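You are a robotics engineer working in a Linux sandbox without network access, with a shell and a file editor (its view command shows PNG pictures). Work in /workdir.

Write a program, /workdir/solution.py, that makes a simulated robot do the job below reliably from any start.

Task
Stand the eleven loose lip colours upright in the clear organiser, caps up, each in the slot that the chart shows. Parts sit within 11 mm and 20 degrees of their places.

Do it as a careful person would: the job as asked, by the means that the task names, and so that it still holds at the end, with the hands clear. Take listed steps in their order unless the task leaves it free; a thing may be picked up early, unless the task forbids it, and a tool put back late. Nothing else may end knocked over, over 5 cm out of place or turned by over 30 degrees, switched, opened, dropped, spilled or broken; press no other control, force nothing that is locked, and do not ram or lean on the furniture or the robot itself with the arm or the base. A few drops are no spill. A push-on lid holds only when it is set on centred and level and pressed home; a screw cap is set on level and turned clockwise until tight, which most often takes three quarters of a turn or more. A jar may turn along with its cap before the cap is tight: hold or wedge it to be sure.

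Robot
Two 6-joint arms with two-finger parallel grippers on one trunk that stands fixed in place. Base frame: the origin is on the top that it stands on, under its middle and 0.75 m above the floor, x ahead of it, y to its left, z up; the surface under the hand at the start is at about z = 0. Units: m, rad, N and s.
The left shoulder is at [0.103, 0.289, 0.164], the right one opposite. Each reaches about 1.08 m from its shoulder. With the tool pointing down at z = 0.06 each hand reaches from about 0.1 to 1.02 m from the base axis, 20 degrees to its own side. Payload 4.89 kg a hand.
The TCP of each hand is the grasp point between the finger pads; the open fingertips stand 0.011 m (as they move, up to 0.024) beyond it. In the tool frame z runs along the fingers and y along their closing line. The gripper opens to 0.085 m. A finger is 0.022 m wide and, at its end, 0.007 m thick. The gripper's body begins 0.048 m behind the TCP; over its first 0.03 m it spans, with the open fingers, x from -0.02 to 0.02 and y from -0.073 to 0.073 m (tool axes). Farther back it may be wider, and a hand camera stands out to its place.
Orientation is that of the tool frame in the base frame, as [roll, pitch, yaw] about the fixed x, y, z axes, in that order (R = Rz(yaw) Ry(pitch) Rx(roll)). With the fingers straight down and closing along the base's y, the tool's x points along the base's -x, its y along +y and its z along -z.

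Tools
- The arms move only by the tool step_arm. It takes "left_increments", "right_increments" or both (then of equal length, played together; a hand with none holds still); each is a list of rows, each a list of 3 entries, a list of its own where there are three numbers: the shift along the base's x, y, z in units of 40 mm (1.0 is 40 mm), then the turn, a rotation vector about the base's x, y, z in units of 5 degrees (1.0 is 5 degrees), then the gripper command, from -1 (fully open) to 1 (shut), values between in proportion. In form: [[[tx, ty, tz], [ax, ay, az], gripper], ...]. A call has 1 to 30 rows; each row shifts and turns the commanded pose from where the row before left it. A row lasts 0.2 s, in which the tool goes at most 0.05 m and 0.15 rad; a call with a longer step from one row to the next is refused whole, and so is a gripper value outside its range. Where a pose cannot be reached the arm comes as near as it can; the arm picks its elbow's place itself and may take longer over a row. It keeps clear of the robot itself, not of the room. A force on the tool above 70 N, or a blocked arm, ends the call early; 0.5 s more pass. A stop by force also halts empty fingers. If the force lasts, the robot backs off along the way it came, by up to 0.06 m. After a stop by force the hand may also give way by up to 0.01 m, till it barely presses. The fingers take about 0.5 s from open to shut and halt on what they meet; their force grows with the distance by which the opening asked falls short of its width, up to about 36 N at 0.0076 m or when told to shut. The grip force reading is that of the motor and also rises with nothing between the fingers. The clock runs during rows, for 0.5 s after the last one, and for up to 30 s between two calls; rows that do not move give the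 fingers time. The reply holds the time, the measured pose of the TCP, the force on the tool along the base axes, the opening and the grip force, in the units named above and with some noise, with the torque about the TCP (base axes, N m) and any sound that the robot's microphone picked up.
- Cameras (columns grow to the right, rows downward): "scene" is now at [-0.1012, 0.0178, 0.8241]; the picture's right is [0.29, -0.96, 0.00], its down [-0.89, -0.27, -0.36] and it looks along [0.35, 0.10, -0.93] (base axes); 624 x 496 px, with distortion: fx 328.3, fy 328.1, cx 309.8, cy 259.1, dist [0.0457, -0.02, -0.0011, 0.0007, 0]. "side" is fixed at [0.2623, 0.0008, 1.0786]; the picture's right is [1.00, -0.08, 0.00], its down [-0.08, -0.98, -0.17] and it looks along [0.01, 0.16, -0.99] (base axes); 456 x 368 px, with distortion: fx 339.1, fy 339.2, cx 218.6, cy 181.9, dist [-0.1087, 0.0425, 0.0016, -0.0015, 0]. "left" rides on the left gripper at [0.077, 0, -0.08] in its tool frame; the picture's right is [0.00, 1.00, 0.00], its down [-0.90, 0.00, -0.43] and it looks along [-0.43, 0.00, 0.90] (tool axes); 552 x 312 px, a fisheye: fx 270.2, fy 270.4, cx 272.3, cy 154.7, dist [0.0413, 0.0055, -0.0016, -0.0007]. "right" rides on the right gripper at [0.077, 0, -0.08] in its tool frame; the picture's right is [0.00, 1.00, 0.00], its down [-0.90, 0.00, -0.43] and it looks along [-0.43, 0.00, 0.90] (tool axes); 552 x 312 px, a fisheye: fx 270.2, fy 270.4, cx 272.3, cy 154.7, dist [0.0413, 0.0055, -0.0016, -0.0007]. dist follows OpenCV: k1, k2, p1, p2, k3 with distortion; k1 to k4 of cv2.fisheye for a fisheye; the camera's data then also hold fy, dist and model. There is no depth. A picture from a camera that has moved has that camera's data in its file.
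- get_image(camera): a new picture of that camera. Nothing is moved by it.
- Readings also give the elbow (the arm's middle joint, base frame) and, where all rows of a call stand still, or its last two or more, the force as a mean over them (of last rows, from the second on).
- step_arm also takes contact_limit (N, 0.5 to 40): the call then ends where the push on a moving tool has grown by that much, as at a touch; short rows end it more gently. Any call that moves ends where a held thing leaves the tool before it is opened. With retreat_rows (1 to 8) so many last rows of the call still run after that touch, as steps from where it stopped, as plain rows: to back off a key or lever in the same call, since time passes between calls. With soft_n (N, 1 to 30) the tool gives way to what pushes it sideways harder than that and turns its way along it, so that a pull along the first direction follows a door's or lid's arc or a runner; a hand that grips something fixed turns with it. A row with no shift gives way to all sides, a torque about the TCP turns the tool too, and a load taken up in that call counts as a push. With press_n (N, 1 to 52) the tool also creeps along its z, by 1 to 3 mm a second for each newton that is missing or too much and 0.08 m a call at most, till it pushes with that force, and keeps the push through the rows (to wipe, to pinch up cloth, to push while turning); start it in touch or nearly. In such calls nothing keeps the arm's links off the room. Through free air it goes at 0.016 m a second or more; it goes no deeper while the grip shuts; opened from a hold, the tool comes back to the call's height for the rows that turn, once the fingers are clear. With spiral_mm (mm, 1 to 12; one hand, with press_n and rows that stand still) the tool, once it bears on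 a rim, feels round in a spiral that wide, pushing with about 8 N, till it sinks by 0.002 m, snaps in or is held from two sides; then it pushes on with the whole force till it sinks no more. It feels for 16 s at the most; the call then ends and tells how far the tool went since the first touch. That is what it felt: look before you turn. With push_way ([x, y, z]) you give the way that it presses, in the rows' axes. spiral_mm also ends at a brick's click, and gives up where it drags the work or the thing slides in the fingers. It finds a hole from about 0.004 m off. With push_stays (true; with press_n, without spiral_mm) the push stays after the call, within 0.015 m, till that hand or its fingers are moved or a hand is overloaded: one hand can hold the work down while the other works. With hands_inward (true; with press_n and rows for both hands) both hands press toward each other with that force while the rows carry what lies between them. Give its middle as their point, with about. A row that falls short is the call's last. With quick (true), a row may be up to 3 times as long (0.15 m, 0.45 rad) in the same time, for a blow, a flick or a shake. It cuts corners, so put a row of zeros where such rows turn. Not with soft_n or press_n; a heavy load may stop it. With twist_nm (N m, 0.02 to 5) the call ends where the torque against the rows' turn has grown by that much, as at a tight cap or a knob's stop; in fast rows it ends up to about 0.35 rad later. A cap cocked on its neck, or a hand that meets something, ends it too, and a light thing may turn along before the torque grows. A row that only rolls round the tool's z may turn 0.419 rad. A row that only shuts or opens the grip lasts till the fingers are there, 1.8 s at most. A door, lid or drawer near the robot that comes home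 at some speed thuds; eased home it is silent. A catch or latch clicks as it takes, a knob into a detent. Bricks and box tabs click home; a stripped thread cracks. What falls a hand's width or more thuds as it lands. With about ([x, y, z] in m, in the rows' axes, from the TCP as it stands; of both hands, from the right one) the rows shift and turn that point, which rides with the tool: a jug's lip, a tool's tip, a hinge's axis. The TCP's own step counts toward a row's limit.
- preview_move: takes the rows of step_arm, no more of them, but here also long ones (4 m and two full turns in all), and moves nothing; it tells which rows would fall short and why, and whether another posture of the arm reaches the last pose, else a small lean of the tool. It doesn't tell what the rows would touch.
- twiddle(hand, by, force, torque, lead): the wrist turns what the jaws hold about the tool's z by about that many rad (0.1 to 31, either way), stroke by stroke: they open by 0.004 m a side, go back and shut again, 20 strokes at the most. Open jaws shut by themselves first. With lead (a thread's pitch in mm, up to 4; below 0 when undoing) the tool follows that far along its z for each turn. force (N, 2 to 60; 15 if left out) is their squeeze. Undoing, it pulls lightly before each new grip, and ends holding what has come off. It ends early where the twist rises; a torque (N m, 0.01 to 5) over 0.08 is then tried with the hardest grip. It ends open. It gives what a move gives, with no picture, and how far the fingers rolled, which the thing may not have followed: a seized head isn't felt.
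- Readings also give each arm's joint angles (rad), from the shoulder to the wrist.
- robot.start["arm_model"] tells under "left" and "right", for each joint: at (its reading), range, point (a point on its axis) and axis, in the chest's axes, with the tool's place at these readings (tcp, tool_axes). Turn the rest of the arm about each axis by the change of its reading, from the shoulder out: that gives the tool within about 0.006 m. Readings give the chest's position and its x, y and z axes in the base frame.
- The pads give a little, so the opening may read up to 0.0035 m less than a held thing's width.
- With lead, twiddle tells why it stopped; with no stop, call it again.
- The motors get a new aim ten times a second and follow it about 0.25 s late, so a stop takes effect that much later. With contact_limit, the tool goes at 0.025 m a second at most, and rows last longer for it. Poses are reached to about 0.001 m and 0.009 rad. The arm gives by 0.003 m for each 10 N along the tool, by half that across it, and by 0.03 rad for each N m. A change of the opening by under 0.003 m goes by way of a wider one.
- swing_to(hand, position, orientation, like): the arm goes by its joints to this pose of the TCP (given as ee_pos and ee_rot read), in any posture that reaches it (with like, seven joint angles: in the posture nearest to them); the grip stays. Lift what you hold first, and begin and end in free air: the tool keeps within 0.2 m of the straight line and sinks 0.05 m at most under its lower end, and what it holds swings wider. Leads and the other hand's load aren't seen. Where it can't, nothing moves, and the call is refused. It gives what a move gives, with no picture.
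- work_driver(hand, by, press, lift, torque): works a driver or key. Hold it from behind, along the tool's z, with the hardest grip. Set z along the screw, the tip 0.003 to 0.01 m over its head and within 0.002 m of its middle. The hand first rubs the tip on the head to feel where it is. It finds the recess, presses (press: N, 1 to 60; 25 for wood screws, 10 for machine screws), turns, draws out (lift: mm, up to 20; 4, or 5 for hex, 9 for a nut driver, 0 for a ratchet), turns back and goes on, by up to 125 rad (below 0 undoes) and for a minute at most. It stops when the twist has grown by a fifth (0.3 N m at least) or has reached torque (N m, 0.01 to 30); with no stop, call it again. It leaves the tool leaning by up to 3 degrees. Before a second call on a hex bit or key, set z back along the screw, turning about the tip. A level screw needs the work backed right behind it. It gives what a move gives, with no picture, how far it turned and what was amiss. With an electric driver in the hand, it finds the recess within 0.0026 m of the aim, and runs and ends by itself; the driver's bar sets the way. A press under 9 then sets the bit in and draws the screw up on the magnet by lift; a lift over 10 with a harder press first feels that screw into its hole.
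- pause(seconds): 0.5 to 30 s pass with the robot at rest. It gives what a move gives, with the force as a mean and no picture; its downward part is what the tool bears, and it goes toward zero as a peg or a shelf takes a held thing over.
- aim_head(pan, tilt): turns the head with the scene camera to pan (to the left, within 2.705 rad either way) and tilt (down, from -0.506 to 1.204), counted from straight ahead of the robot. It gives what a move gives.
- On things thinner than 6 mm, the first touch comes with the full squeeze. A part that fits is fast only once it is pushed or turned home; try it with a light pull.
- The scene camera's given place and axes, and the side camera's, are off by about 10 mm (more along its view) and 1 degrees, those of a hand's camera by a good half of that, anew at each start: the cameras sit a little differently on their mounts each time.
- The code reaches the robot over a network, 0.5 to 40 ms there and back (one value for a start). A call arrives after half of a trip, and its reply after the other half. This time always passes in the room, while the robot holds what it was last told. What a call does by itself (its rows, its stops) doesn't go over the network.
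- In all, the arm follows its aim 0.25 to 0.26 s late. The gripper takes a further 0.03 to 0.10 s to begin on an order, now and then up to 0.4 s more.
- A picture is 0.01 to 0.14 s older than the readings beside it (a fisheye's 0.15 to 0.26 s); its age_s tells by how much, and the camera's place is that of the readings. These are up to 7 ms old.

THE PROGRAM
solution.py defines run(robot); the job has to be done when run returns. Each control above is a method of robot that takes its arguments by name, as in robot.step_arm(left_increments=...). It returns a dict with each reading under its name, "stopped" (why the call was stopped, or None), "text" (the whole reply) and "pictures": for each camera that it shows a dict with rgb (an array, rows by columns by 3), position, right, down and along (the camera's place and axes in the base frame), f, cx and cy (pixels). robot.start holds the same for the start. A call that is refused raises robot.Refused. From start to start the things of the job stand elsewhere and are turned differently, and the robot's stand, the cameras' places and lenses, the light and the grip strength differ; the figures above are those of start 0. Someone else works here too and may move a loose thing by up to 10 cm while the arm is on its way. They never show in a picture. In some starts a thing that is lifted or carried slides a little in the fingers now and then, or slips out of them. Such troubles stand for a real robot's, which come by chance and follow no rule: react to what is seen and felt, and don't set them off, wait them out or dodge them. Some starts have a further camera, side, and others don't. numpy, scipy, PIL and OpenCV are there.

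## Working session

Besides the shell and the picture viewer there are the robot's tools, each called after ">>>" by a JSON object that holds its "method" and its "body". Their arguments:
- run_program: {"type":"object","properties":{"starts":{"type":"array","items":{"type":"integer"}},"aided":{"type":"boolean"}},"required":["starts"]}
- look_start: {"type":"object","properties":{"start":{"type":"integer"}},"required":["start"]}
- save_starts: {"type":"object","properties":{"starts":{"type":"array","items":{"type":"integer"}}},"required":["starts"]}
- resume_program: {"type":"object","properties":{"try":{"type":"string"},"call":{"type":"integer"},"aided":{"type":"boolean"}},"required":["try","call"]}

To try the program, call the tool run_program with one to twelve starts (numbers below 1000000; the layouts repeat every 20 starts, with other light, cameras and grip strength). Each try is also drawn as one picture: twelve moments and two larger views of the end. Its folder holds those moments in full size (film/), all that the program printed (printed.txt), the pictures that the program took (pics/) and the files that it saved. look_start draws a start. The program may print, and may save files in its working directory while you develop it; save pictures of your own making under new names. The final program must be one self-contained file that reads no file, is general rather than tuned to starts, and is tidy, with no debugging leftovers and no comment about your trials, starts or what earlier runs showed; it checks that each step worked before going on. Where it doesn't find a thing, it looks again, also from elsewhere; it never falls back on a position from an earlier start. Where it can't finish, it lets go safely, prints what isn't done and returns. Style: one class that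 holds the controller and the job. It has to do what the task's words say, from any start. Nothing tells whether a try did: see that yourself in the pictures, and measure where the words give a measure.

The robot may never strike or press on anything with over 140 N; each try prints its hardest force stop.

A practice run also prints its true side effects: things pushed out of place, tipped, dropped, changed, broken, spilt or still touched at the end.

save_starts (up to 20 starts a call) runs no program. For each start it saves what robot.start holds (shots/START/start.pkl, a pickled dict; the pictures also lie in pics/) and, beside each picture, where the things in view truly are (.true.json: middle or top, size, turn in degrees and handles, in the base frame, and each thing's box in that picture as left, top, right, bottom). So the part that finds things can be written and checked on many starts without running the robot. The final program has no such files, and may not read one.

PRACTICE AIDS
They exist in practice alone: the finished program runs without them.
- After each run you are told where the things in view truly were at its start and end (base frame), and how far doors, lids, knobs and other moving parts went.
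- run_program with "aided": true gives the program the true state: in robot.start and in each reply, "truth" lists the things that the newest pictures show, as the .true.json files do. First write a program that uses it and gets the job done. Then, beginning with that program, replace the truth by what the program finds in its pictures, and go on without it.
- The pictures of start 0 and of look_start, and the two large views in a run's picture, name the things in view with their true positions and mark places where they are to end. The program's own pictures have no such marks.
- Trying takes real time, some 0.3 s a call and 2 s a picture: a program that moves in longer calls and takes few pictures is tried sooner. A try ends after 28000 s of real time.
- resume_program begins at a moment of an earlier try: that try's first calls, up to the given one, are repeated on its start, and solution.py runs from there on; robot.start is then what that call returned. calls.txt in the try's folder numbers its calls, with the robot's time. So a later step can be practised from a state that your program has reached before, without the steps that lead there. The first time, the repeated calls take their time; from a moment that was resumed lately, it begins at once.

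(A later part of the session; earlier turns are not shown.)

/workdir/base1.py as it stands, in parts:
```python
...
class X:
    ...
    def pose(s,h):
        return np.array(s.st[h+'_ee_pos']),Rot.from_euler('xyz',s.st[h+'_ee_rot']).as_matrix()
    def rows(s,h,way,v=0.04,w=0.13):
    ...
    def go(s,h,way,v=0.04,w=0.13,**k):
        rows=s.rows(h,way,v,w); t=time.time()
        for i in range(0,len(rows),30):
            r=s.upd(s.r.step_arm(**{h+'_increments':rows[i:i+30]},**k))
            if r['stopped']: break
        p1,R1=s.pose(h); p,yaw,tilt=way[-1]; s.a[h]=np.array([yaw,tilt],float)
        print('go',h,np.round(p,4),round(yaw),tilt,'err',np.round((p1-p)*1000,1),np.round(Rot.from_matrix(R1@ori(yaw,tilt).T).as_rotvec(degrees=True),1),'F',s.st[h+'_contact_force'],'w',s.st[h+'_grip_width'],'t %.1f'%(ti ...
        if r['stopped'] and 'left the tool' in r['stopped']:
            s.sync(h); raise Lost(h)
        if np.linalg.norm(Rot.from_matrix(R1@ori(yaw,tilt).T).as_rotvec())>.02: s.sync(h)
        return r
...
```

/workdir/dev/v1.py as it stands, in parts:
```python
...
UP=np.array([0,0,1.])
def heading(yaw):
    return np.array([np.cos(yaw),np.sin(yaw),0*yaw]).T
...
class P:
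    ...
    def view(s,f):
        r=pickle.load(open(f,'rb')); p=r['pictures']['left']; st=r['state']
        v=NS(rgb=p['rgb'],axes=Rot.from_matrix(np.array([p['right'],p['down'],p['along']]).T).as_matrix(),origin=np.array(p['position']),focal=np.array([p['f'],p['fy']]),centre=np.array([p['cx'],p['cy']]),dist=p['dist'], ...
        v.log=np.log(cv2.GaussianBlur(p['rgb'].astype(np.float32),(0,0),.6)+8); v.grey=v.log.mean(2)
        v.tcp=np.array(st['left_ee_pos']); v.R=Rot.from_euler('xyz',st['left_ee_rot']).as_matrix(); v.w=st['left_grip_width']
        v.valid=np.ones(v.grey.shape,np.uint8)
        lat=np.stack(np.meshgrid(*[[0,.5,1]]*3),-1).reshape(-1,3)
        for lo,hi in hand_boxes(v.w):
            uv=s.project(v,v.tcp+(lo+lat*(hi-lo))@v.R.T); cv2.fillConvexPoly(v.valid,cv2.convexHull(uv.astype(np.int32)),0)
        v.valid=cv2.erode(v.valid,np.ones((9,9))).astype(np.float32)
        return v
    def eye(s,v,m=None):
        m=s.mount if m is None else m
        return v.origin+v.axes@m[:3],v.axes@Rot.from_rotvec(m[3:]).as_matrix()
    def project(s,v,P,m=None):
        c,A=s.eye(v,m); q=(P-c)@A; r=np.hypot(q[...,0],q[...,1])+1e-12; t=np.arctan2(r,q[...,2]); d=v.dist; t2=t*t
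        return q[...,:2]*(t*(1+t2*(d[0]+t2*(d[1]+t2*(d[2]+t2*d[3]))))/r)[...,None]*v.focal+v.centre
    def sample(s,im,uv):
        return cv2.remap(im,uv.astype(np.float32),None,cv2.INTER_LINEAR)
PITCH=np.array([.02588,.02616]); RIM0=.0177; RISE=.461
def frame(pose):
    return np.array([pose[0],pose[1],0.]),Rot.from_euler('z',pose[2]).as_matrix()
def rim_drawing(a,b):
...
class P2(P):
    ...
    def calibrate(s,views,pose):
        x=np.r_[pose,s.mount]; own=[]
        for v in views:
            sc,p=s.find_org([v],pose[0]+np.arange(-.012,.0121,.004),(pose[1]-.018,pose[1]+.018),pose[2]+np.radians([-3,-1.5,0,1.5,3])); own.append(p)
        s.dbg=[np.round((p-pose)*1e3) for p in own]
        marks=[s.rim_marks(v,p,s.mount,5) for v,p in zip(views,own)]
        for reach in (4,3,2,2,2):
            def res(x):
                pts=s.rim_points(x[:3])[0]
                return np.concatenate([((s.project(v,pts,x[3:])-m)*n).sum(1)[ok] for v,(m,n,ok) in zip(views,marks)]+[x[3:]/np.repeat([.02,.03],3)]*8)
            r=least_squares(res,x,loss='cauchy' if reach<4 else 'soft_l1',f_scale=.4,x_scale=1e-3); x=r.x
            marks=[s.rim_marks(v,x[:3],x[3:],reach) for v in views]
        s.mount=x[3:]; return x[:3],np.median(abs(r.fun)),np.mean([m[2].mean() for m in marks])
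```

View /workdir/tmp/a.png

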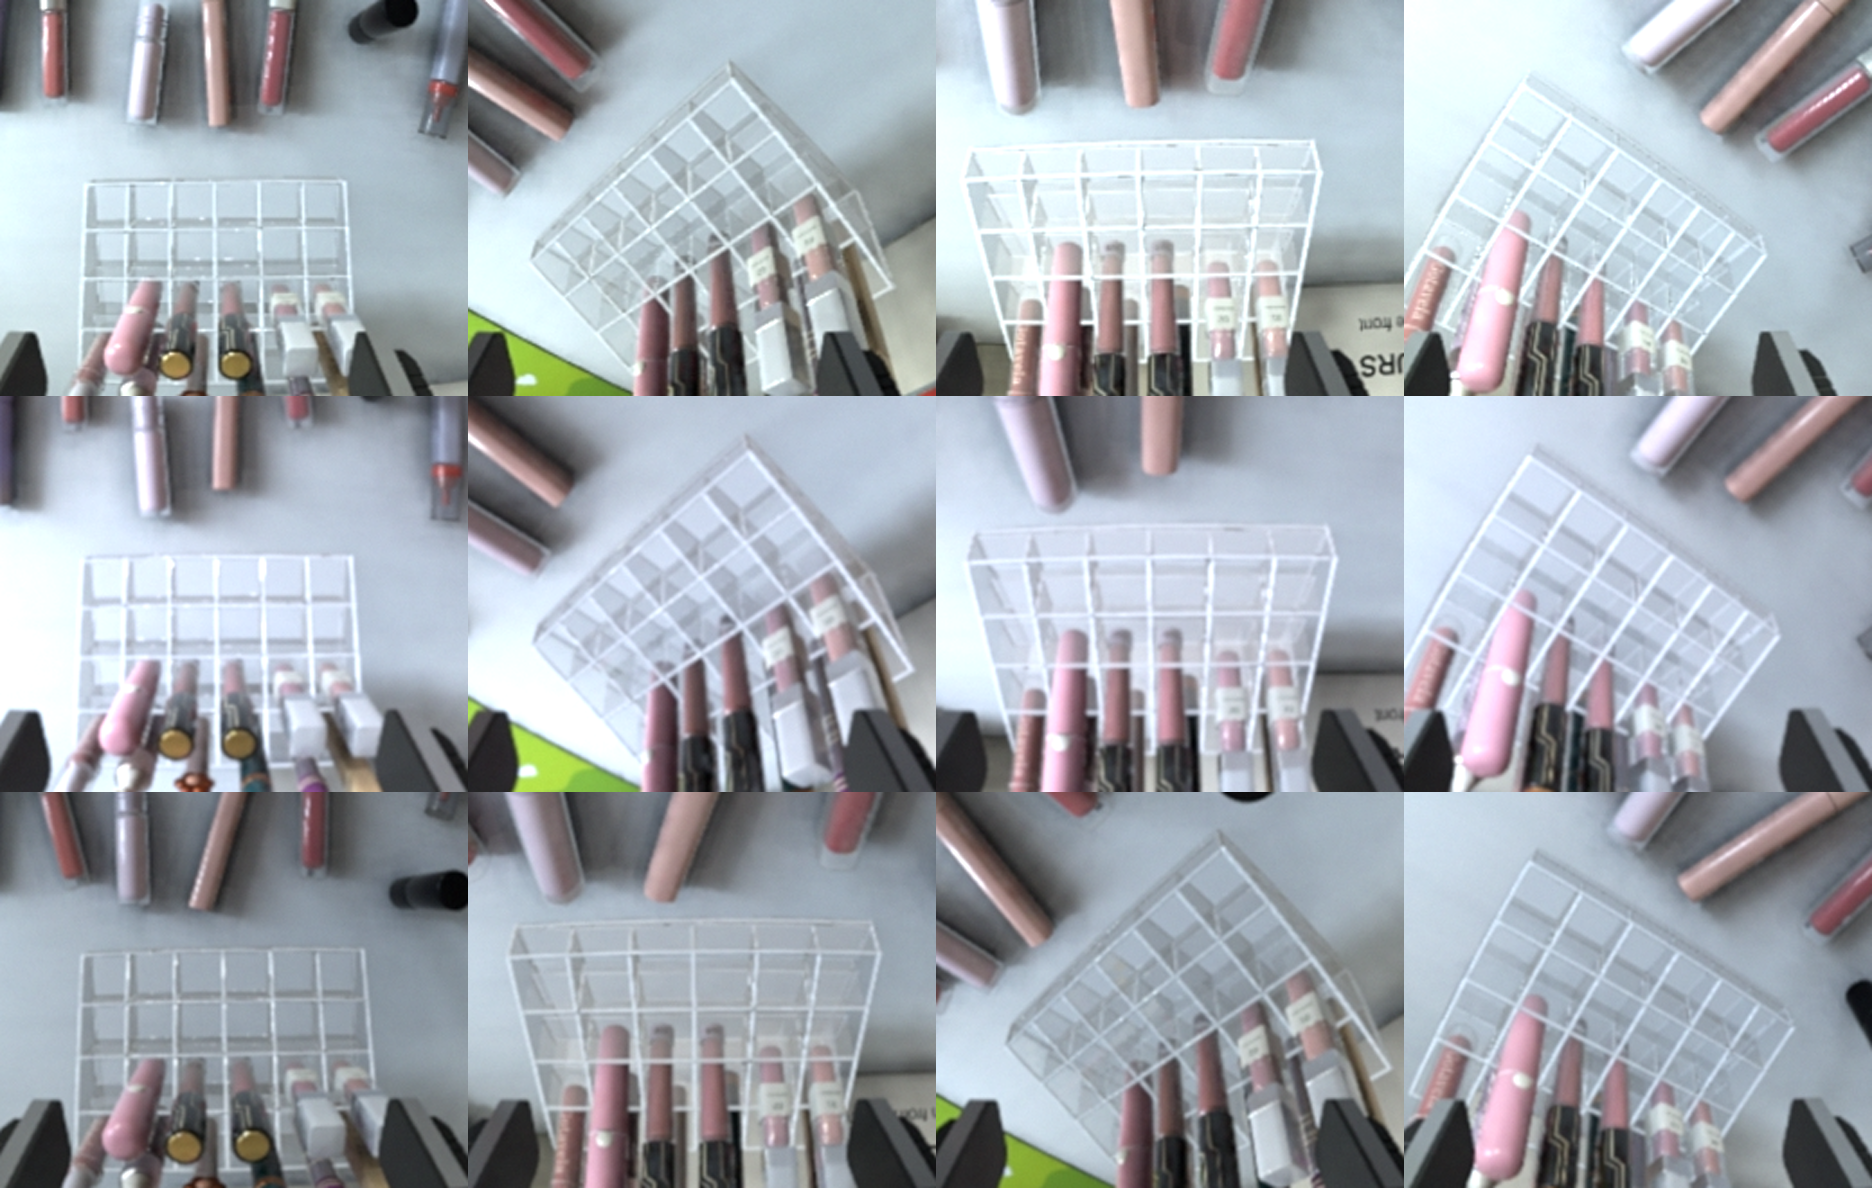

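```bash
cd /workdir; cat >> dev/v1.py <<'E'
class P3(P2):
    def find_panel(s,views,drawing,step,z0,lean,xs,yr,yaws,lead):
        best=(-9,None); rows,cols=drawing.shape[:2]
        ym=np.mean(yr); half=int((yr[1]-yr[0])/2/step); pad=int((xs[1]-xs[0])*np.cos(lean)/step/2+1)
        a=(np.arange(cols+2*half)-half-(cols-1)/2)*step; b=(np.arange(rows+2*pad)-pad-lead)*step
        for yaw in yaws:
            f=heading(yaw); side=heading(yaw+np.pi/2); up=f*np.cos(lean)+UP*np.sin(lean)
            for x in xs:
                o=np.array([x,ym,z0]); Pn=o+a[None,:,None]*side+b[:,None,None]*up
                tot=0; wt=0
                for v in views:
                    uv=s.project(v,Pn); w=s.sample(v.valid,uv)[...,None]; g=s.sample(v.grey,uv); ch=[]
                    for ax,k in ((0,(7,1)),(1,(1,7))):
                        h=cv2.blur(g,k); ch.append(h-np.maximum(np.roll(h,2,ax),np.roll(h,-2,ax)))
                    tot=tot+w*np.clip(np.dstack(ch)/.05,0,1); wt=wt+w
                m=cv2.matchTemplate(tot/np.maximum(wt,1),drawing,cv2.TM_CCORR)
                i,j=np.unravel_index(m.argmax(),m.shape)
                if m[i,j]>best[0]:
                    q=o+(j-half)*step*side+(i-pad)*step*np.cos(lean)*f
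                    best=(m[i,j],np.array([q[0],q[1],yaw]))
        return best
    def rim_pattern(s,step):
        lean=np.arctan(RISE); b=(np.arange(int(2.2*PITCH[0]/np.cos(lean)/step)+24)-24)*step*np.cos(lean)/PITCH[0]
        n=int(4.2*PITCH[1]/step); a=np.arange(-n,n+1)*step/PITCH[1]
        A,B=np.meshgrid(a,b); inside=(abs(A)<3.15)&(B>-.15)
        d=np.dstack([np.exp(-((B-np.round(B))/.05)**2),np.exp(-((A-np.round(A))/.05)**2)])
        d=np.where(inside[...,None],d,-.5*d)
        return (d/d[d>0].sum()).astype(np.float32)
    def find_org(s,views,xs,yr,yaws):
        return s.find_panel(views,s.rim_pattern(.0015),.0015,RIM0,np.arctan(RISE),xs,yr,yaws,24)
E
sed -i 's/p=P2()/p=P3()/' t.py; cat > t.py <<'E'
import sys,time; sys.path.insert(0,'dev')
from v1 import *
cal={}
for d in sorted(glob.glob('runs/012_*'))+sorted(glob.glob('runs/010_*'))+['runs/009_start0']:
    p=P3(); t=time.time()
    sv=[p.view(f) for f in sorted(glob.glob(d+'/*survey.pkl'))]; ov=[p.view(f) for f in sorted(glob.glob(d+'/*org.pkl'))]
    sc,pose=p.find_org(sv,np.arange(.2,.45,.008),(-.35,.15),np.radians(np.arange(-9,9.1,3))); t1=time.time()-t
    sc2,pose2=p.find_org(ov[:1],pose[0]+np.arange(-.04,.041,.004),(pose[1]-.04,pose[1]+.04),pose[2]+np.radians(np.arange(-6,6.1,1.5)))
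    q,res,fr=p.calibrate(ov,pose2); cal[d]=(q,p.mount)
    print(d[5:],'%.2f %.2f'%(sc,sc2),np.round(pose,3),np.round(pose2,3),np.round(q,4),np.round(p.mount[:3]*1e3,1),np.round(np.degrees(p.mount[3:]),1),'%.2f %.2f'%(res,fr))
pickle.dump(cal,open('tmp/cal.pk','wb'))
E
python t.py
cat >> dev/v1.py <<'E'
IT={'redwhite':('red and white lipstick',20,73,30,0,5),'yellow':('yellow lip gloss',22,82,58,0,2),'blush':('blush pink lip gloss',18,80,60,0,1),'black':('black lipstick',19,69,28,0,0),
'lilac':('lilac lip gloss',18,95,72,1,5),'grey':('grey lip gloss',17,97,44,1,4),'rose':('rose lip gloss',13,94.5,70,1,3),'mauve':('spare mauve lip gloss',15,100,73,1,2),'coral':('coral lip gloss',14,100,69,1,1),'nude':('slim nude lip gloss',13,117,84,1,0),'cherry':('spare cherry lip gloss',15,100,73,0,4)}
def true_rod(v,n):
    t=v.truth.get(IT[n][0])
    if t is None: return None
    a=np.radians(t['yaw']-90); u=heading(a) if t['tilt']>45 else UP
    b=np.array(t['centre'])-u*IT[n][3]/2e3
    if t['tilt']>80 and b[2]<.015: b[2]=IT[n][1]/2e3
    return b,u
def strip(p,v,b,u,r,S,T):
    n=p.eye(v)[0]-(b+u*S.mean()); n=n-u*(n@u); n/=np.linalg.norm(n); side=np.cross(u,n)
    Pn=b+S[:,None,None]*u+T[None,:,None]*side+np.sqrt(np.maximum(r*r-T*T,0))[None,:,None]*n
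    uv=p.project(v,Pn); return p.sample(v.log,uv),p.sample(v.valid,uv)
E
cat > t2.py <<'E'
import sys,time; sys.path.insert(0,'dev')
from v1 import *
cal=pickle.load(open('tmp/cal.pk','rb')); rows=[]
for n in IT:
    row=[]
    for d in list(cal):
        p=P3(); p.mount=cal[d][1]; fs=glob.glob(f'{d}/*{n}_hover.pkl')
        im=np.zeros((270,64,3),np.uint8)
        if fs:
            v=p.view(sorted(fs)[0]); rod=true_rod(v,n)
            if rod:
                g,w=strip(p,v,*rod,IT[n][1]/2e3,np.arange(270)*.0005-.009,(np.arange(64)-31.5)*.0005)
                bg=np.median(v.log[10:150,150:400].reshape(-1,3),0); im=np.clip(np.exp(g-bg)*140,0,255).astype(np.uint8)[...,::-1]
        row.append(im)
    rows.append(np.hstack(row[:14]))
rows.append(rows[0]*0)
cv2.imwrite('tmp/a.png',np.hstack([np.vstack(rows[:6]),np.vstack(rows[6:])]))
E
python t2.py
```

```text
012_start10 0.38 0.45 [ 0.345 -0.116  0.   ] [ 0.344 -0.113  0.   ] [ 0.3362 -0.1157 -0.0111] [ 5.4 -3.   7. ] [ 0.9 -1.5  1. ] 0.28 0.92
012_start11 0.43 0.74 [ 0.277 -0.061  0.   ] [ 0.279 -0.053  0.   ] [ 0.2857 -0.0641 -0.0152] [-2.3  4.5  0.2] [-0.6 -1.8  0.9] 0.27 0.99
012_start12 0.46 0.59 [ 0.34  -0.113  0.   ] [ 0.34 -0.11  0.  ] [ 0.3364 -0.1131 -0.0302] [4.5 0.2 0.3] [ 0.4 -1.7  1.2] 0.28 0.91
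012_start13 0.25 0.38 [ 0.331 -0.163  0.   ] [ 0.329 -0.164  0.026] [ 0.3364 -0.1656  0.0046] [-1.9  4.9  8.7] [-0.3  0.1  0.5] 0.25 0.94
012_start15 0.44 0.56 [ 0.336 -0.12   0.   ] [ 0.334 -0.114  0.026] [ 0.3375 -0.111  -0.0696] [13.6  4.1  0.8] [-0.2 -3.1  3.4] 0.28 0.82
012_start2 0.37 0.47 [ 0.365 -0.126  0.   ] [ 0.368 -0.119  0.026] [ 0.3609 -0.117   0.0106] [ 19.2 -19.4  -3.2] [-2.4 -3.3 -0.3] 0.49 0.67
012_start3 0.50 0.62 [ 0.288 -0.11   0.   ] [ 0.289 -0.108  0.026] [ 0.2865 -0.1143 -0.0084] [ 6.3 -1.6 -3.4] [ 0.2 -2.9  0.9] 0.30 0.92
012_start4 0.26 0.42 [ 0.332 -0.12   0.   ] [ 0.337 -0.115  0.   ] [ 0.3357 -0.1145 -0.0231] [10.5 -2.1 -5.1] [-0.8 -2.2  0.8] 0.27 0.85
012_start6 0.22 0.46 [ 0.332 -0.124  0.   ] [ 0.334 -0.118  0.026] [ 0.3407 -0.1112  0.0039] [ 8.7  5.2 -2.3] [-0.5 -0.5  0.4] 0.25 0.68
012_start7 0.38 0.46 [ 0.363 -0.113  0.   ] [ 0.336 -0.113  0.   ] [ 0.3361 -0.1166  0.0238] [ -6.4  -0.5 -10.3] [-0.4  0.6 -0.7] 0.25 0.99
012_start8 0.25 0.42 [ 0.335 -0.172  0.   ] [ 0.363 -0.169  0.   ] [ 0.361  -0.1674  0.0091] [  1.4 -31.2   7. ] [-6.2 -0.  -0.1] 0.52 0.66
012_start9 0.24 0.27 [ 0.335 -0.17   0.   ] [ 0.329 -0.168 -0.026] [ 0.3357 -0.1671  0.0098] [ 1.2 -0.6  7.4] [-0.3  0.2 -0.4] 0.25 0.88
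010_start1 0.34 0.55 [ 0.28  -0.061  0.   ] [ 0.283 -0.061  0.   ] [ 0.2857 -0.0651  0.012 ] [-3.3  3.1 -7.8] [-0.1 -0.2 -0.4] 0.24 1.00
010_start14 0.38 0.59 [ 0.281 -0.161  0.   ] [ 0.288 -0.16   0.   ] [ 0.2875 -0.1627  0.032 ] [-5.1  0.7 -4.4] [ 0.1  0.8 -1.9] 0.27 0.86
010_start5 0.36 0.51 [ 0.36  -0.167  0.052] [ 0.361 -0.166  0.026] [ 0.3617 -0.1674  0.0153] [-3.2 -2.2 -4.1] [0.1 0.2 0.1] 0.25 0.59
009_start0 0.36 0.53 [ 0.34  -0.068  0.   ] [ 0.339 -0.065  0.   ] [ 0.3367 -0.0658  0.0014] [ 2.3 -2.7  1.6] [-0.1 -0.7  0.4] 0.23 0.93Traceback (most recent call last):
  File "/workdir/t2.py", line 10, in <module>
    v=p.view(sorted(fs)[0]); rod=true_rod(v,n)
  File "/workdir/dev/v1.py", line 16, in view
    r=pickle.load(open(f,'rb')); p=r['pictures']['left']; st=r['state']
                                   ~~~~~~~~~~~~~^^^^^^^^
KeyError: 'left'
```

View /workdir/tmp/a.png

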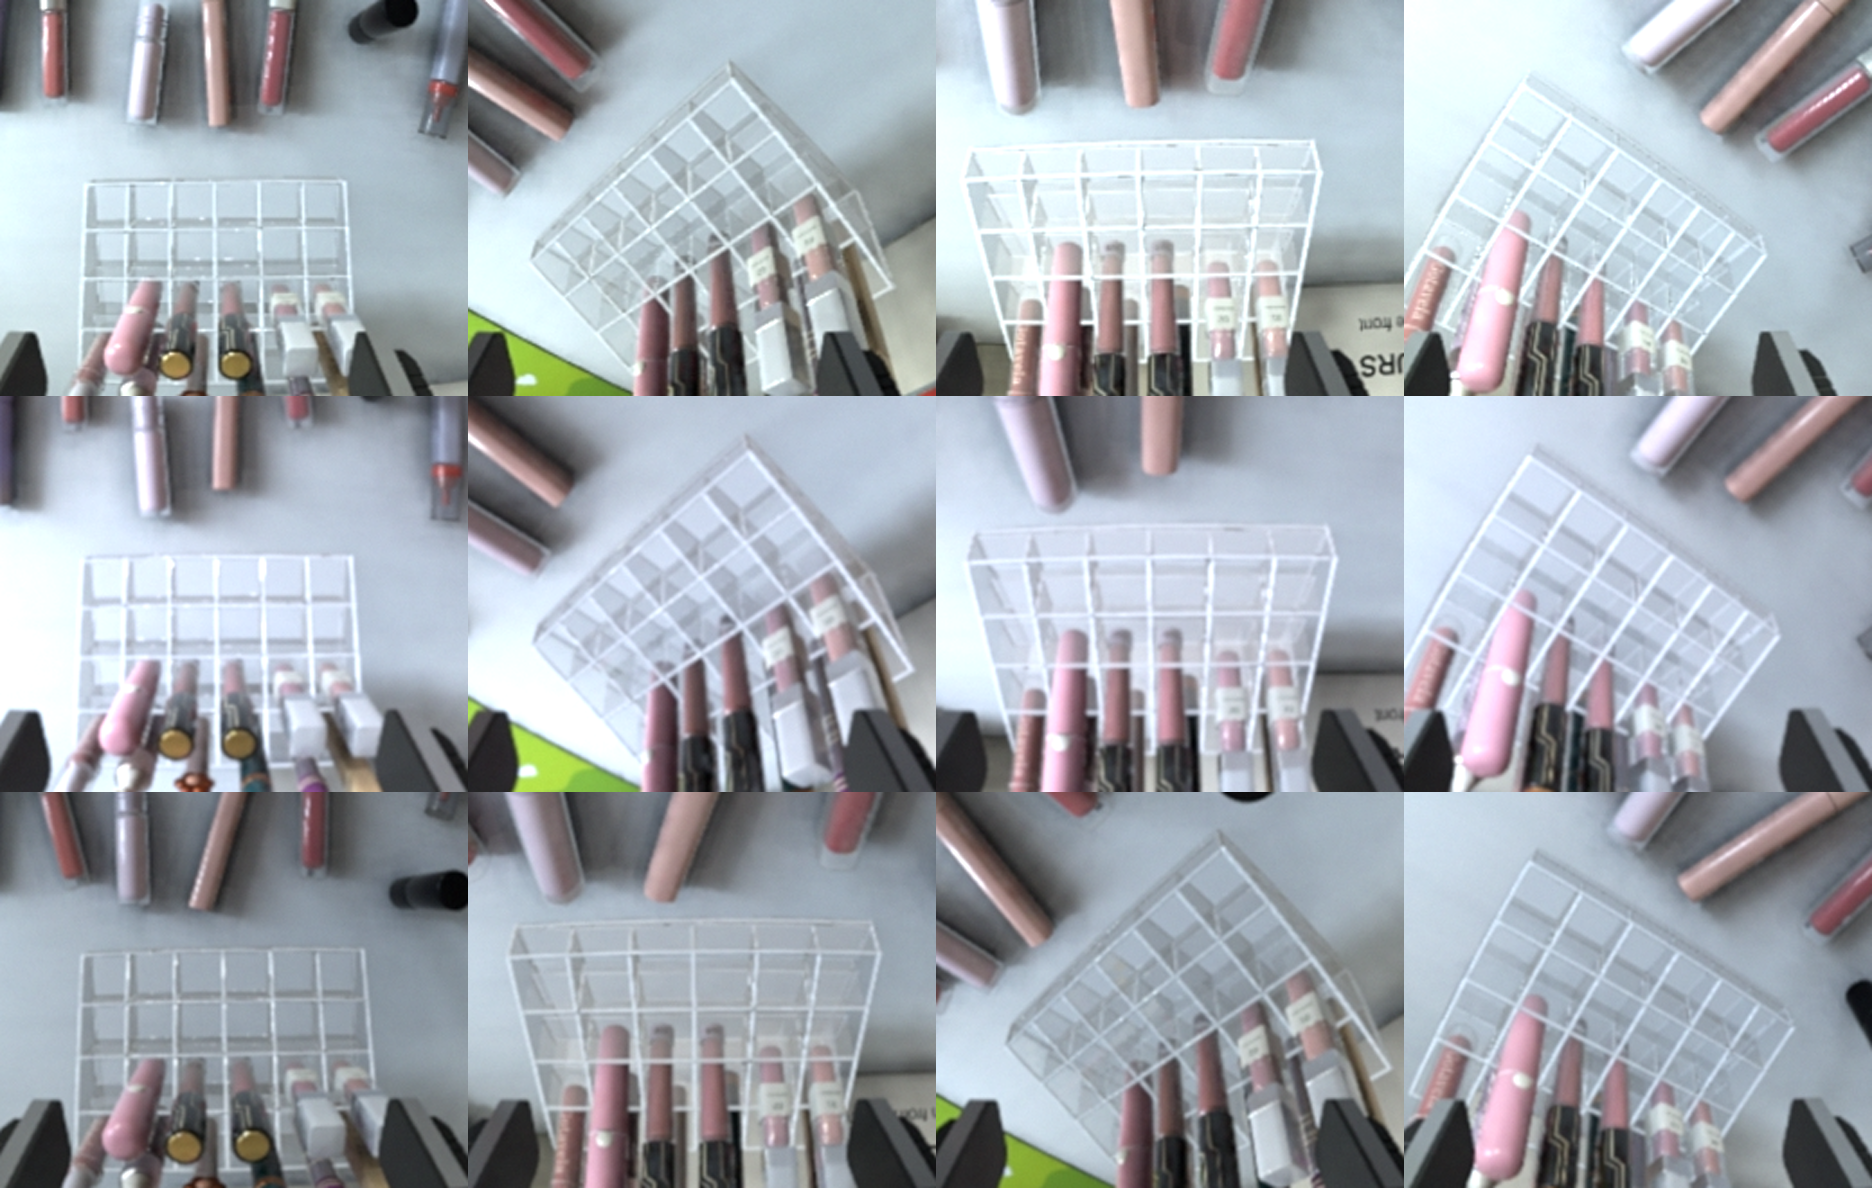

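```bash
cd /workdir; python - <<'E'
s=open('dev/v1.py').read()
s=s.replace("""        for yaw in yaws:
            f=heading(yaw); side=heading(yaw+np.pi/2); up=f*np.cos(lean)+UP*np.sin(lean)
            for x in xs:
                o=np.array([x,ym,z0]); Pn=o+a[None,:,None]*side+b[:,None,None]*up
                tot=0; wt=0
                for v in views:""","""        for yaw in yaws:
            f=heading(yaw); side=heading(yaw+np.pi/2); up=f*np.cos(lean)+UP*np.sin(lean)
            for x in xs:
                o=np.array([x,ym,z0]); Pn=o+a[None,:,None]*side+b[:,None,None]*up
                tot=0; wt=0
                for v in views:""")
s=s.replace("""    def find_panel(s,views,drawing,step,z0,lean,xs,yr,yaws,lead):
        best=(-9,None); rows,cols=drawing.shape[:2]
        ym=np.mean(yr); half=int((yr[1]-yr[0])/2/step); pad=int((xs[1]-xs[0])*np.cos(lean)/step/2+1)""","""    def find_panel(s,views,drawing,step,z0,lean,xs,yr,yaws,lead):
        best=(-9,None); rows,cols=drawing.shape[:2]
        ym=np.mean(yr); half=int((yr[1]-yr[0])/2/step); pad=int(.012/np.sin(lean)/step)""")
s=s.replace("""                    best=(m[i,j],np.array([q[0],q[1],yaw]))
        return best
    def rim_pattern(s,step):
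        lean=np.arctan(RISE); b=(np.arange(int(2.2""","""                    best=(m[i,j],np.array([q[0],q[1],yaw,(i-pad)*step*np.sin(lean)]))
        return best
    def rim_pattern(s,step):
        lean=np.arctan(RISE); b=(np.arange(int(2.2""")
s=s.replace("return np.array([pose[0],pose[1],0.]),","return np.array([pose[0],pose[1],pose[3] if len(pose)>3 else 0]),")
s=s.replace("x=np.r_[pose,s.mount]; own=[]","x=np.r_[pose[:3],s.mount]; own=[]").replace("pose[0]+np.arange(-.012,.0121,.004)","pose[0]+np.arange(-.016,.0161,.008)")
s=s.replace("p=r['pictures']['left']; st=r['state']","h=list(r['pictures'])[0]; p=r['pictures'][h]; st=r['state']").replace("st['left_ee_pos']","st[h+'_ee_pos']").replace("st['left_ee_rot']","st[h+'_ee_rot']").replace("st['left_grip_width']","st[h+'_grip_width']")
open('dev/v1.py','w').write(s)
E
sed -i 's/np.arange(-.04,.041,.004)/np.arange(-.04,.041,.008)/; s/np.round(pose,3),//; s/np.arange(.2,.45,.008)/np.arange(.2,.45,.012)/' t.py; python t.py; python t2.py
```

```text
012_start10 0.55 0.66 [ 0.342 -0.115  0.026  0.008] [ 0.3362 -0.1158 -0.0087] [ 5.3 -3.   6.8] [ 0.8 -1.5  0.9] 0.27 0.93
012_start11 0.43 0.74 [ 0.279 -0.055  0.026  0.001] [ 0.2857 -0.0642 -0.0148] [-2.3  4.5  0.1] [-0.6 -1.8  0.9] 0.26 0.99
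012_start12 0.46 0.59 [ 0.34 -0.11  0.    0.  ] [ 0.3366 -0.1145 -0.0154] [3.3 3.7 0.5] [ 1.3 -1.7  1.1] 0.46 0.91
012_start13 0.37 0.49 [ 0.329 -0.164  0.     0.008] [ 0.3364 -0.1656  0.0048] [-1.9  4.9  8.8] [-0.3  0.1  0.5] 0.25 0.94
012_start15 0.44 0.58 [ 0.334 -0.113  0.026 -0.001] [ 0.3376 -0.1109 -0.0678] [13.7  3.9  0.9] [-0.2 -3.1  3.4] 0.29 0.82
012_start2 0.37 0.53 [ 0.342 -0.12   0.026 -0.011] [ 0.3335 -0.114  -0.0248] [ 15.6  -6.1 -15.6] [-0.9 -2.1  1.7] 0.26 0.71
012_start3 0.46 0.67 [ 0.291 -0.108  0.026 -0.003] [ 0.2866 -0.1143 -0.0101] [ 6.7 -1.5 -3.5] [ 0.2 -3.   1. ] 0.28 0.91
012_start4 0.26 0.43 [ 0.338 -0.115  0.    -0.003] [ 0.3358 -0.1144 -0.0247] [10.3 -2.2 -5. ] [-0.8 -2.2  0.9] 0.27 0.85
012_start6 0.25 0.49 [ 0.335 -0.118  0.026 -0.003] [ 0.3342 -0.1156  0.0045] [ 4.5 -0.6 -6.7] [-1.2 -0.6  0.5] 0.26 0.67
012_start7 0.41 0.55 [ 0.338 -0.112  0.    -0.01 ] [ 0.3361 -0.1166  0.0247] [ -6.5  -0.5 -10.3] [-0.4  0.6 -0.7] 0.25 0.99
012_start8 0.34 0.56 [ 0.335 -0.169  0.    -0.008] [ 0.3364 -0.1661  0.0139] [ 3.2 -0.1 -8.4] [-0.6 -0.  -0.4] 0.25 0.91
012_start9 0.35 0.39 [ 0.333 -0.169  0.     0.009] [ 0.3357 -0.1671  0.0101] [ 1.2 -0.7  7.4] [-0.4  0.2 -0.4] 0.25 0.88
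010_start1 0.47 0.68 [ 0.285 -0.059  0.    -0.009] [ 0.2857 -0.0651  0.0119] [-3.3  3.2 -7.7] [-0.1 -0.2 -0.4] 0.24 1.00
010_start14 0.44 0.67 [ 0.289 -0.16   0.    -0.005] [ 0.2875 -0.1628  0.036 ] [-5.6  0.5 -4.3] [ 0.1  1.  -2.1] 0.30 0.86
010_start5 0.37 0.53 [ 0.334 -0.164  0.    -0.012] [ 0.3368 -0.1653  0.0161] [ -0.6   3.4 -12.6] [-0.4  0.2  0.1] 0.22 0.80
009_start0 0.34 0.53 [ 0.339 -0.065  0.     0.003] [ 0.3367 -0.0658  0.0016] [ 2.3 -2.6  1.6] [-0.  -0.7  0.4] 0.24 0.93
```

View /workdir/tmp/a.png

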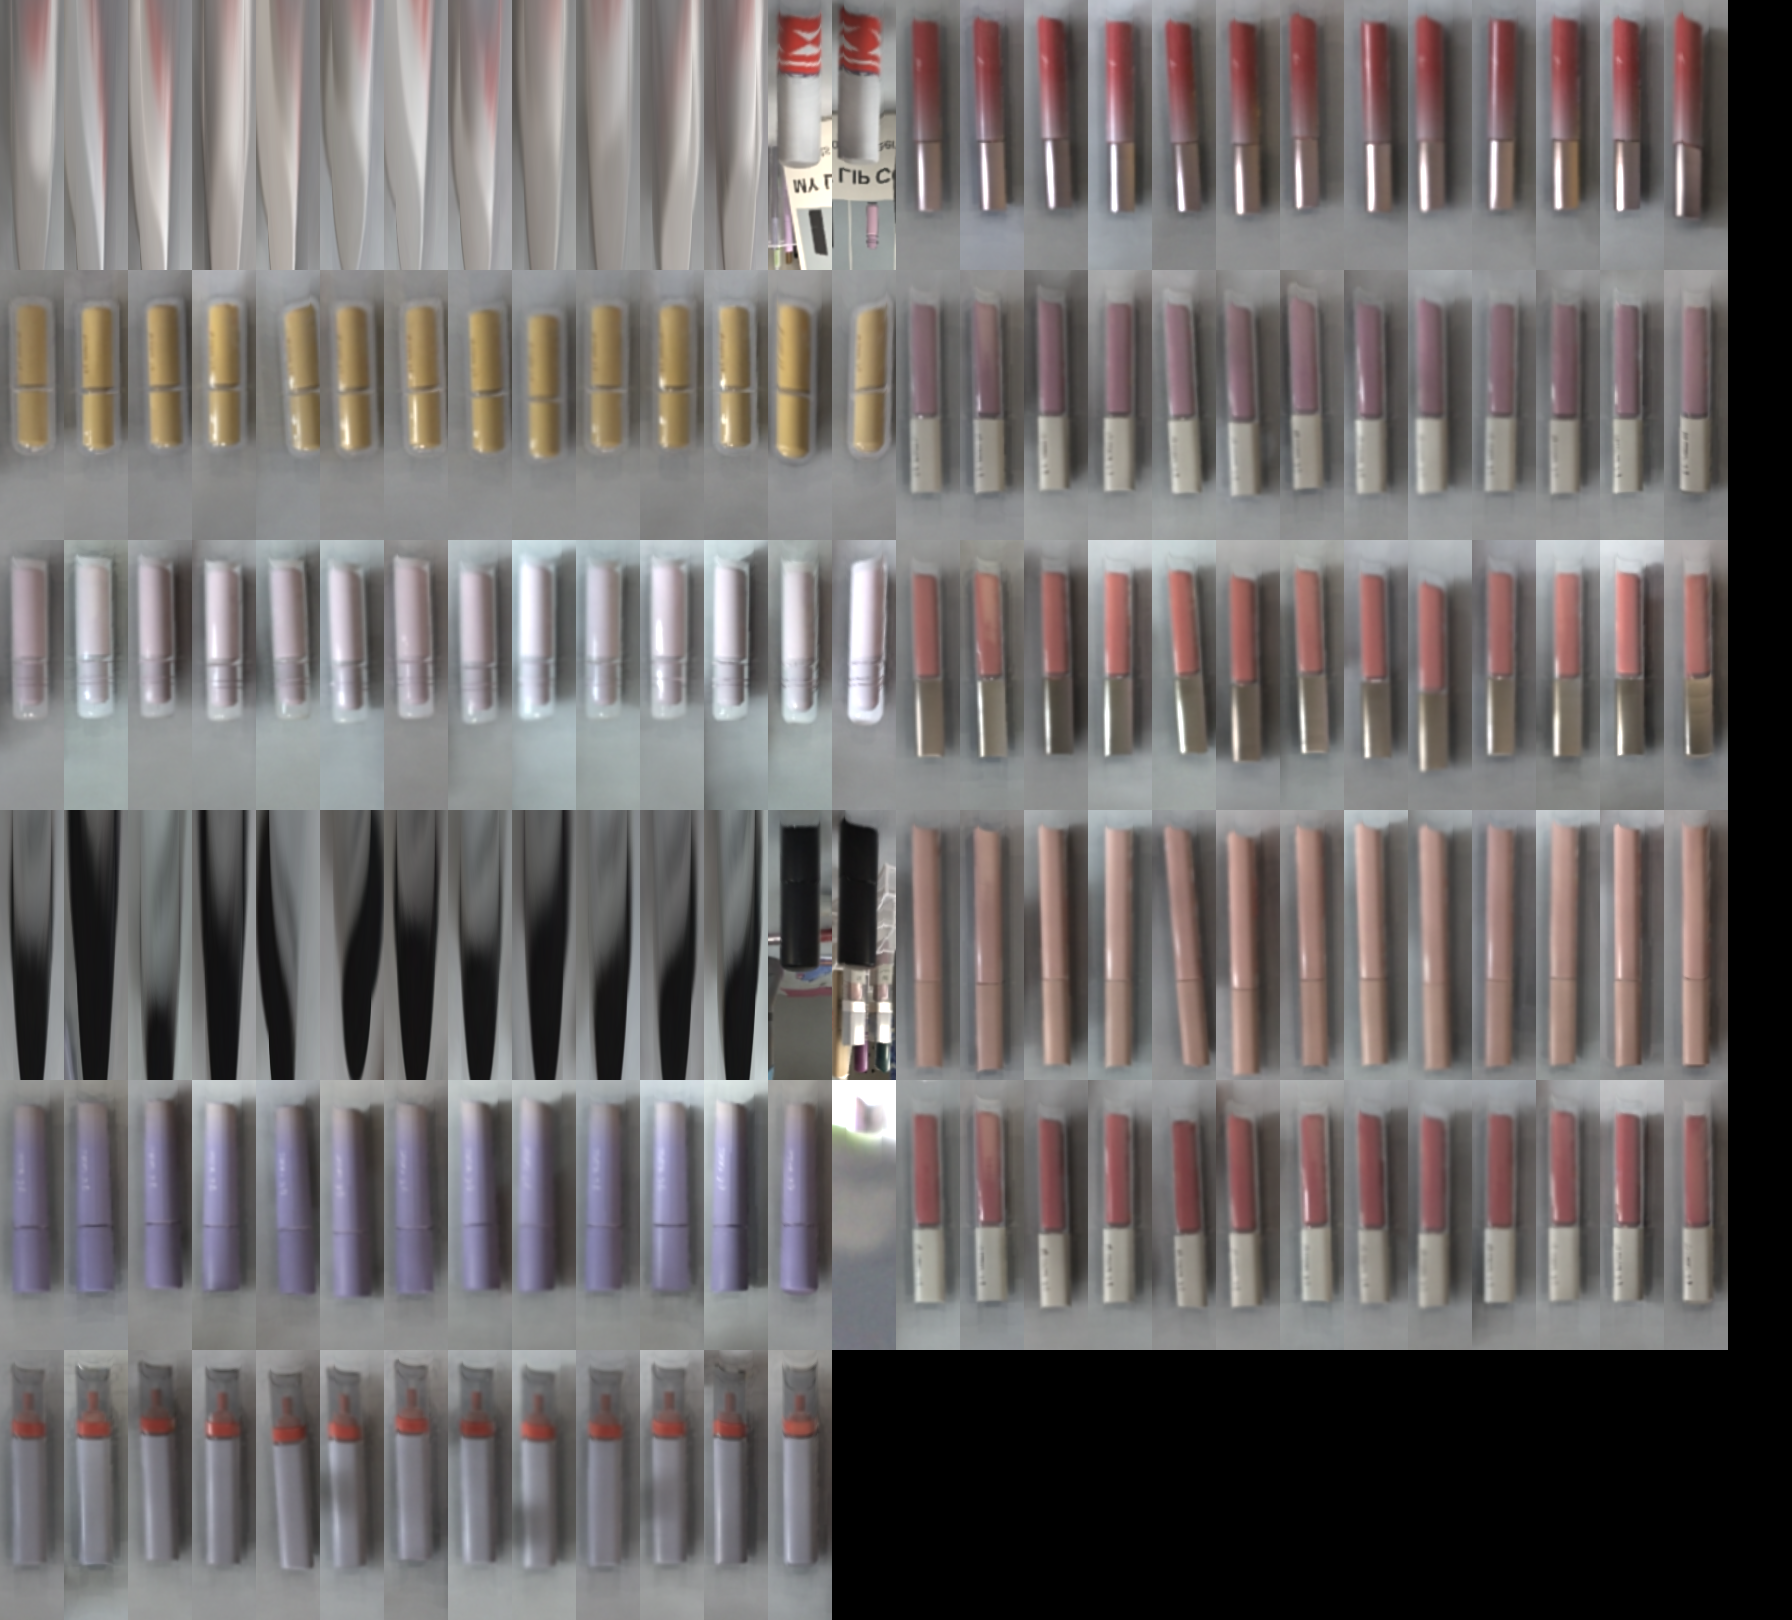

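```bash
cd /workdir; grep -E "INHAND|LOST|SOUND|left the" runs/009_start0/printed.txt | cut -c1-230 | tail -22; grep -c . runs/009_start0/calls.txt; grep -n "left the\|thud" runs/009_start0/calls.txt | cut -c1-400; head -c 600 runs/009_start0/calls.txt
```

```text
SOUND ['heard: thud']
go left [0.3863 0.1249 0.04  ] -105 0 err [-150.8   13.7   76.1] [ 0.3 -0.2 66.6] F [-0.4, 0.5, 0.4] w 0.0 t 3.6 stopped in row 10 (left hand): the held thing left the tool; the commanded pose is now the
198
1 6.7 s step_arm
2 9.2 s step_arm
3 10.7 s step_arm
4 13.2 s step_arm
5 13.2 s get_image
6 15.2 s step_arm
7 15.2 s get_image
8 16.9 s step_arm
9 16.9 s get_image
10 18.9 s step_arm
11 18.9 s get_image
12 21.0 s step_arm
13 21.1 s get_image
14 23.8 s step_arm
15 23.8 s get_image
16 25.8 s step_arm
17 25.8 s get_image
18 27.0 s step_arm
19 27.0 s preview_move
20 27.0 s preview_move
21 27.1 s preview_move
22 29.6 s step_arm
23 29.6 s get_image
24 31.0 s step_arm
25 31.9 s step_arm
26 31.9 s get_image
27 33.9 s step_arm
28 33.9 s get_image
29 34.0 s preview_move
30 36.3 s step_arm
31 36.3 s get_i
```

```bash
cd /workdir; cat >> dev/v1.py <<'E'
TONE=np.array([[1/3,1/3,1/3],[1,-1,0],[0,-1,1]],np.float32)
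class P4(P3):
    white=None
    def view(s,f):
        v=super().view(f); tone=v.log@TONE.T
        if s.white is None: s.white=np.median(tone[:150,100:-100].reshape(-1,3),0)[1:]
        w=v.valid*np.exp(-(((tone[...,1:]-s.white)/.08)**2).sum(2))
        level=np.median(tone[...,0][w>.4]) if (w>.4).any() else np.median(tone[...,0])
        w=w*np.exp(-((tone[...,0]-level-.15)/.5)**2)
        small=cv2.GaussianBlur(cv2.resize(np.dstack([tone*w[...,None],w]).astype(np.float32),None,fx=.125,fy=.125,interpolation=cv2.INTER_AREA),(0,0),3)
        table=(small[...,:3]+.01*np.r_[level,s.white])/(small[...,3:]+.01)
        v.tone=(tone-cv2.resize(table,tone.shape[1::-1])).astype(np.float32)
        return v
def loadp(d,cal):
    p=P4(); p.mount=cal[d][1]; p.view(sorted(glob.glob(d+'/*survey.pkl'))[1]); return p
E
cat > t2.py <<'E'
import sys,time; sys.path.insert(0,'dev')
from v1 import *
import v1
cal=pickle.load(open('tmp/cal.pk','rb')); S=np.arange(-6,124,.5)*1e-3; T=np.arange(-16,16.1,.5)*1e-3; out={}
PS={d:loadp(d,cal) for d in cal}
for n in IT:
    G=[]
    for d,p in PS.items():
        for f in glob.glob(f'{d}/*{n}_hover.pkl')+glob.glob(f'{d}/*{n}_stage.pkl'):
            v=p.view(f); rod=true_rod(v,n)
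            if rod is None or (rod[1][2]>.5 and '012' in d) or 'right' in pickle.load(open(f,'rb'))['pictures']: continue
            v.log=v.tone; g,w=strip(p,v,*rod,IT[n][1]/2e3,S,T)
            if w[20:150,32].mean()>.9: G.append(g)
    G=np.array(G); ref=np.median(G,0); W=np.array([.4,1,1],np.float32)
    for it in range(3):
        A=[];sh=[]
        for g in G:
            gp=cv2.copyMakeBorder(g,14,14,10,10,cv2.BORDER_REPLICATE); L=int(IT[n][2]*2+22)
            m=cv2.matchTemplate(gp[:L+28]*W,ref[:L]*W,cv2.TM_SQDIFF); i,j=np.unravel_index(m.argmin(),m.shape); A.append(gp[i:i+len(S),j:j+len(T)]); sh.append((i-14,j-10))
        ref=np.median(A,0).astype(np.float32)
    out[n]=np.array(A); c=np.array(A)[:,:,28:37].mean(2); m=np.median(c,0); sd=c.std(0)
    print(n,len(G),np.median(sh,0)/2)
    for k,nm in enumerate('Lab'): print('  ',nm,' '.join('%4d'%(100*x) for x in m[8:int(IT[n][2]*2+24):6,k]),' sd %.2f'%np.median(sd[12:int(IT[n][2]*2+12),k]))
print('   s',' '.join('%4d'%round(x*1e3) for x in S[8::6]))
pickle.dump(out,open('tmp/strips.pk','wb'))
ims=[np.clip(np.exp(np.median(a,0)@np.linalg.inv(TONE).T)*140,0,255).astype(np.uint8)[...,::-1] for a in out.values()]
im=cv2.resize(np.hstack(ims),None,fx=2.6,fy=2.6)
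for k in range(0,121,10): cv2.line(im,(0,int((k*2+12.5)*2.6)),(im.shape[1],int((k*2+12.5)*2.6)),(0,200,0),1) if k%50==0 else [cv2.line(im,(int(j*65*2.6),int((k*2+12.5)*2.6)),(int(j*65*2.6)+18,int((k*2+12.5)*2.6)),(0,200,0),1) for j in range(11)]
cv2.imwrite('tmp/a.png',im)
E
python t2.py
```

```text
redwhite 4 [-0.25  0.  ]
   L  -21  -60  -75  -28  -46  -61   -6  -19  -26  -52  -52   10   11   12   12   11   11   10    9    8    8    7    5    2    0  -16   11  sd 0.08
   a    1   69  106   50   77  100   32   50   58   82   42    0    0    0    0    0    0    0    0    0    0    0    0    0    0    1    1  sd 0.01
   b    1   -6  -11   -4   -7   -9   -2   -3   -4   -6    9    0    0    0    1    0    0    0    0    1    0    1    0    1    1   -1   -4  sd 0.01
yellow 18 [ 0.25 -0.5 ]
   L    1    1   -2    2  -10   -8   -8   -7   -6   -6   -5   -4   -3   -3   -2   -1    0  -16    1    0    1    1    0    0    0    0    0    6    0   -5  sd 0.06
   a    0    0    0    1   13   15   15   15   15   15   15   15   15   15   15   15   15   13   12   14   14   14   14   14   14   14   14    9    1    0  sd 0.02
   b    0    0    0   -2  -29  -36  -36  -36  -37  -37  -38  -39  -39  -39  -39  -40  -39  -23  -27  -38  -37  -37  -36  -36  -35  -34  -33  -17    0    0  sd 0.06
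blush 20 [-0.25 -0.25]
   L   -6   -5   -4    0    5    6    8   10   12   12   13   14   15   16   16   16   16    8    1    6    6    3    4    7    8   13   17   18    0    0  sd 0.07
   a   -1    0    4    9    9    9    9    9    9    9    9    9    9    8    9    9    8    7    7    5    5    7    7    6    7    5    0    0    0    0  sd 0.02
   b    0    0    0    2    2    2    2    2    2    2    2    2    2    2    2    2    2    2    3    3    3    4    4    4    4    2    1    0    0    0  sd 0.01
black 4 [-0.25  0.  ]
   L  -25 -205 -207 -201 -196 -190 -185 -180 -178 -175 -192 -187 -184 -180 -181 -180 -180 -177 -175 -175 -176 -179 -177 -171  -85   -7  sd 0.15
   a   -1   -2    4   -2    0    2    2    1    1    0    2    2    1    2    1    1    2    2    0    3    2    2    0    0    4    1  sd 0.02
   b    1    3    4    0    1    5    3    3    3    5    4    3    5    5    7    6    6    6    5    5    7    5    3    4   -3    0  sd 0.03
lilac 18 [0. 0.]
   L   -1  -10  -19  -17  -15  -14  -14  -14  -14  -14  -15  -15  -14  -13  -12  -11  -11  -11  -11  -10  -10  -10  -19  -14  -14  -14  -14  -13  -12  -12  -12  -11  -11  -18   -8  sd 0.08
   a    0    0    7    8    7    7    7    7    6    6    6    5    5    5    5    6    6    5    5    5    5    6    7    6    6    6    6    6    6    6    6    6    6    1    0  sd 0.01
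   b    0    1    0    0    4    7   10   14   17   20   20   21   20   20   21   21   20   20   20   21   21   20   21   22   22   22   22   22   22   22   22   23   22    8    1  sd 0.01
grey 18 [ 0.   -0.25]
   L    0  -38  -36  -39  -34  -50  -56  -58  -47  -50  -55  -60  -63   -9   -7   -6   -7   -6   -6   -7   -7   -7   -7   -7   -7   -7   -7   -8   -8   -9   -9  -10  -11  -13  -18  sd 0.07
   a    0    0    1    0    1   17   24   21   22   30   65   81   40    1    1    1    1    1    1    1    1    1    1    1    1    1    1    1    1    1    1    2    2    1    0  sd 0.01
   b    0   -1    0    0    0   -1   -3   -3   -3   -5  -10  -13   -4    3    4    4    4    4    3    4    4    3    3    3    4    3    4    4    4    4    4    5    5    3    1  sd 0.01
rose 16 [-0.5  0. ]
   L   -9  -33  -71  -71  -71  -71  -70  -71  -70  -70  -67  -61  -57  -53  -48  -43  -38  -34  -30  -25  -21  -35  -23  -23  -21  -20  -17  -16  -15  -13  -11  -12  -15  -24  -14  sd 0.09
   a    0   20   70   73   73   73   73   74   73   75   72   66   60   56   50   44   38   33   28   24   19   21   15   15   15   14   14   14   14   14   14   14   14    3    0  sd 0.03
   b    0    0   -2   -2   -2   -2   -2   -1   -1   -1   -1    0    0    0    0    0    0    0    0    0    1   -1   -5   -5   -5   -5   -4   -3   -3   -2   -2   -2   -2    1    1  sd 0.02
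mauve 16 [0. 0.]
   L    2    0    0   -4  -27  -25  -25  -24  -23  -22  -23  -23  -23  -23  -22  -23  -23  -24  -24  -24  -25  -26  -38   12   10   10   10    9    8    7    7    7    7    6    6  -17  sd 0.06
   a    0    0    0    3   17   20   20   21   21   22   21   21   22   22   22   23   23   24   23   23   23   21    8    2    2    3    2    2    3    2    3    3    3    3    3   -1  sd 0.02
   b    0    0    0    0    3    4    4    4    4    5    5    5    6    6    6    6    6    7    7    7    7    6    0   -5   -5   -5   -5   -5   -5   -5   -5   -5   -5   -5   -5    1  sd 0.01
coral 16 [-0.25  0.  ]
   L    3    1    4   -4  -33  -29  -27  -27  -26  -25  -23  -22  -21  -20  -18  -18  -17  -16  -15  -15  -26  -23  -34  -35  -34  -33  -34  -31  -30  -29  -27  -27  -24  -23  -18   -7  sd 0.10
   a    0    0    0    8   40   42   42   42   43   43   43   44   44   44   44   44   45   45   45   45   32   11    9    9    9    9    9    9    9    9    9    9    9    8    0   -1  sd 0.04
   b    0    0    0    0   -4   -5   -5   -5   -5   -5   -5   -5   -5   -5   -5   -4   -4   -4   -4   -4   -2   -7  -13  -14  -13  -12  -12  -12  -12  -12  -12  -12  -12  -11    0    1  sd 0.02
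nude 16 [0.  0.5]
   L   -8  -18  -17  -14  -12  -10   -9   -8   -6   -6   -6   -4   -3   -3   -2   -2   -1   -1   -1   -1    0    0    0    0    0    0   -8    0    0    0   -1   -3   -4   -5   -5   -5   -5   -6   -6   -6   -7  -15  sd 0.09
   a    0   15   22   22   22   22   22   22   22   22   22   23   23   23   23   23   23   23   23   23   23   23   23   23   23   23   22   20   20   20   20   20   21   20   21   21   21   21   21   21   16    0  sd 0.01
   b    0   -5   -8   -8   -8   -8   -8   -8   -8   -8   -8   -7   -8   -7   -8   -8   -8   -7   -7   -7   -7   -7   -7   -7   -7   -7   -9   -9   -9   -9   -9   -9   -9   -9   -9   -9   -9   -9   -9   -9   -6    1  sd 0.01
cherry 16 [0. 0.]
   L    1    0    1   -3  -41  -39  -37  -36  -35  -35  -35  -33  -32  -32  -32  -32  -33  -33  -33  -34  -34  -33  -44   16   16   14   13   12   11   11   11   10    9    8    7  -16  sd 0.06
   a    0    0    0    4   35   42   42   43   44   44   45   46   47   48   48   49   50   49   49   50   49   46   18    2    1    1    1    2    2    2    2    2    3    3    2    0  sd 0.04
   b    0    0    0    0    0    0    0    0    0    0    1    1    1    2    2    3    3    3    3    3    3    3    0   -4   -4   -4   -4   -4   -5   -4   -4   -5   -5   -5   -5    1  sd 0.01
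   s   -2    1    4    7   10   13   16   19   22   25   28   31   34   37   40   43   46   49   52   55   58   61   64   67   70   73   76   79   82   85   88   91   94   97  100  103  106  109  112  115  118  121
```

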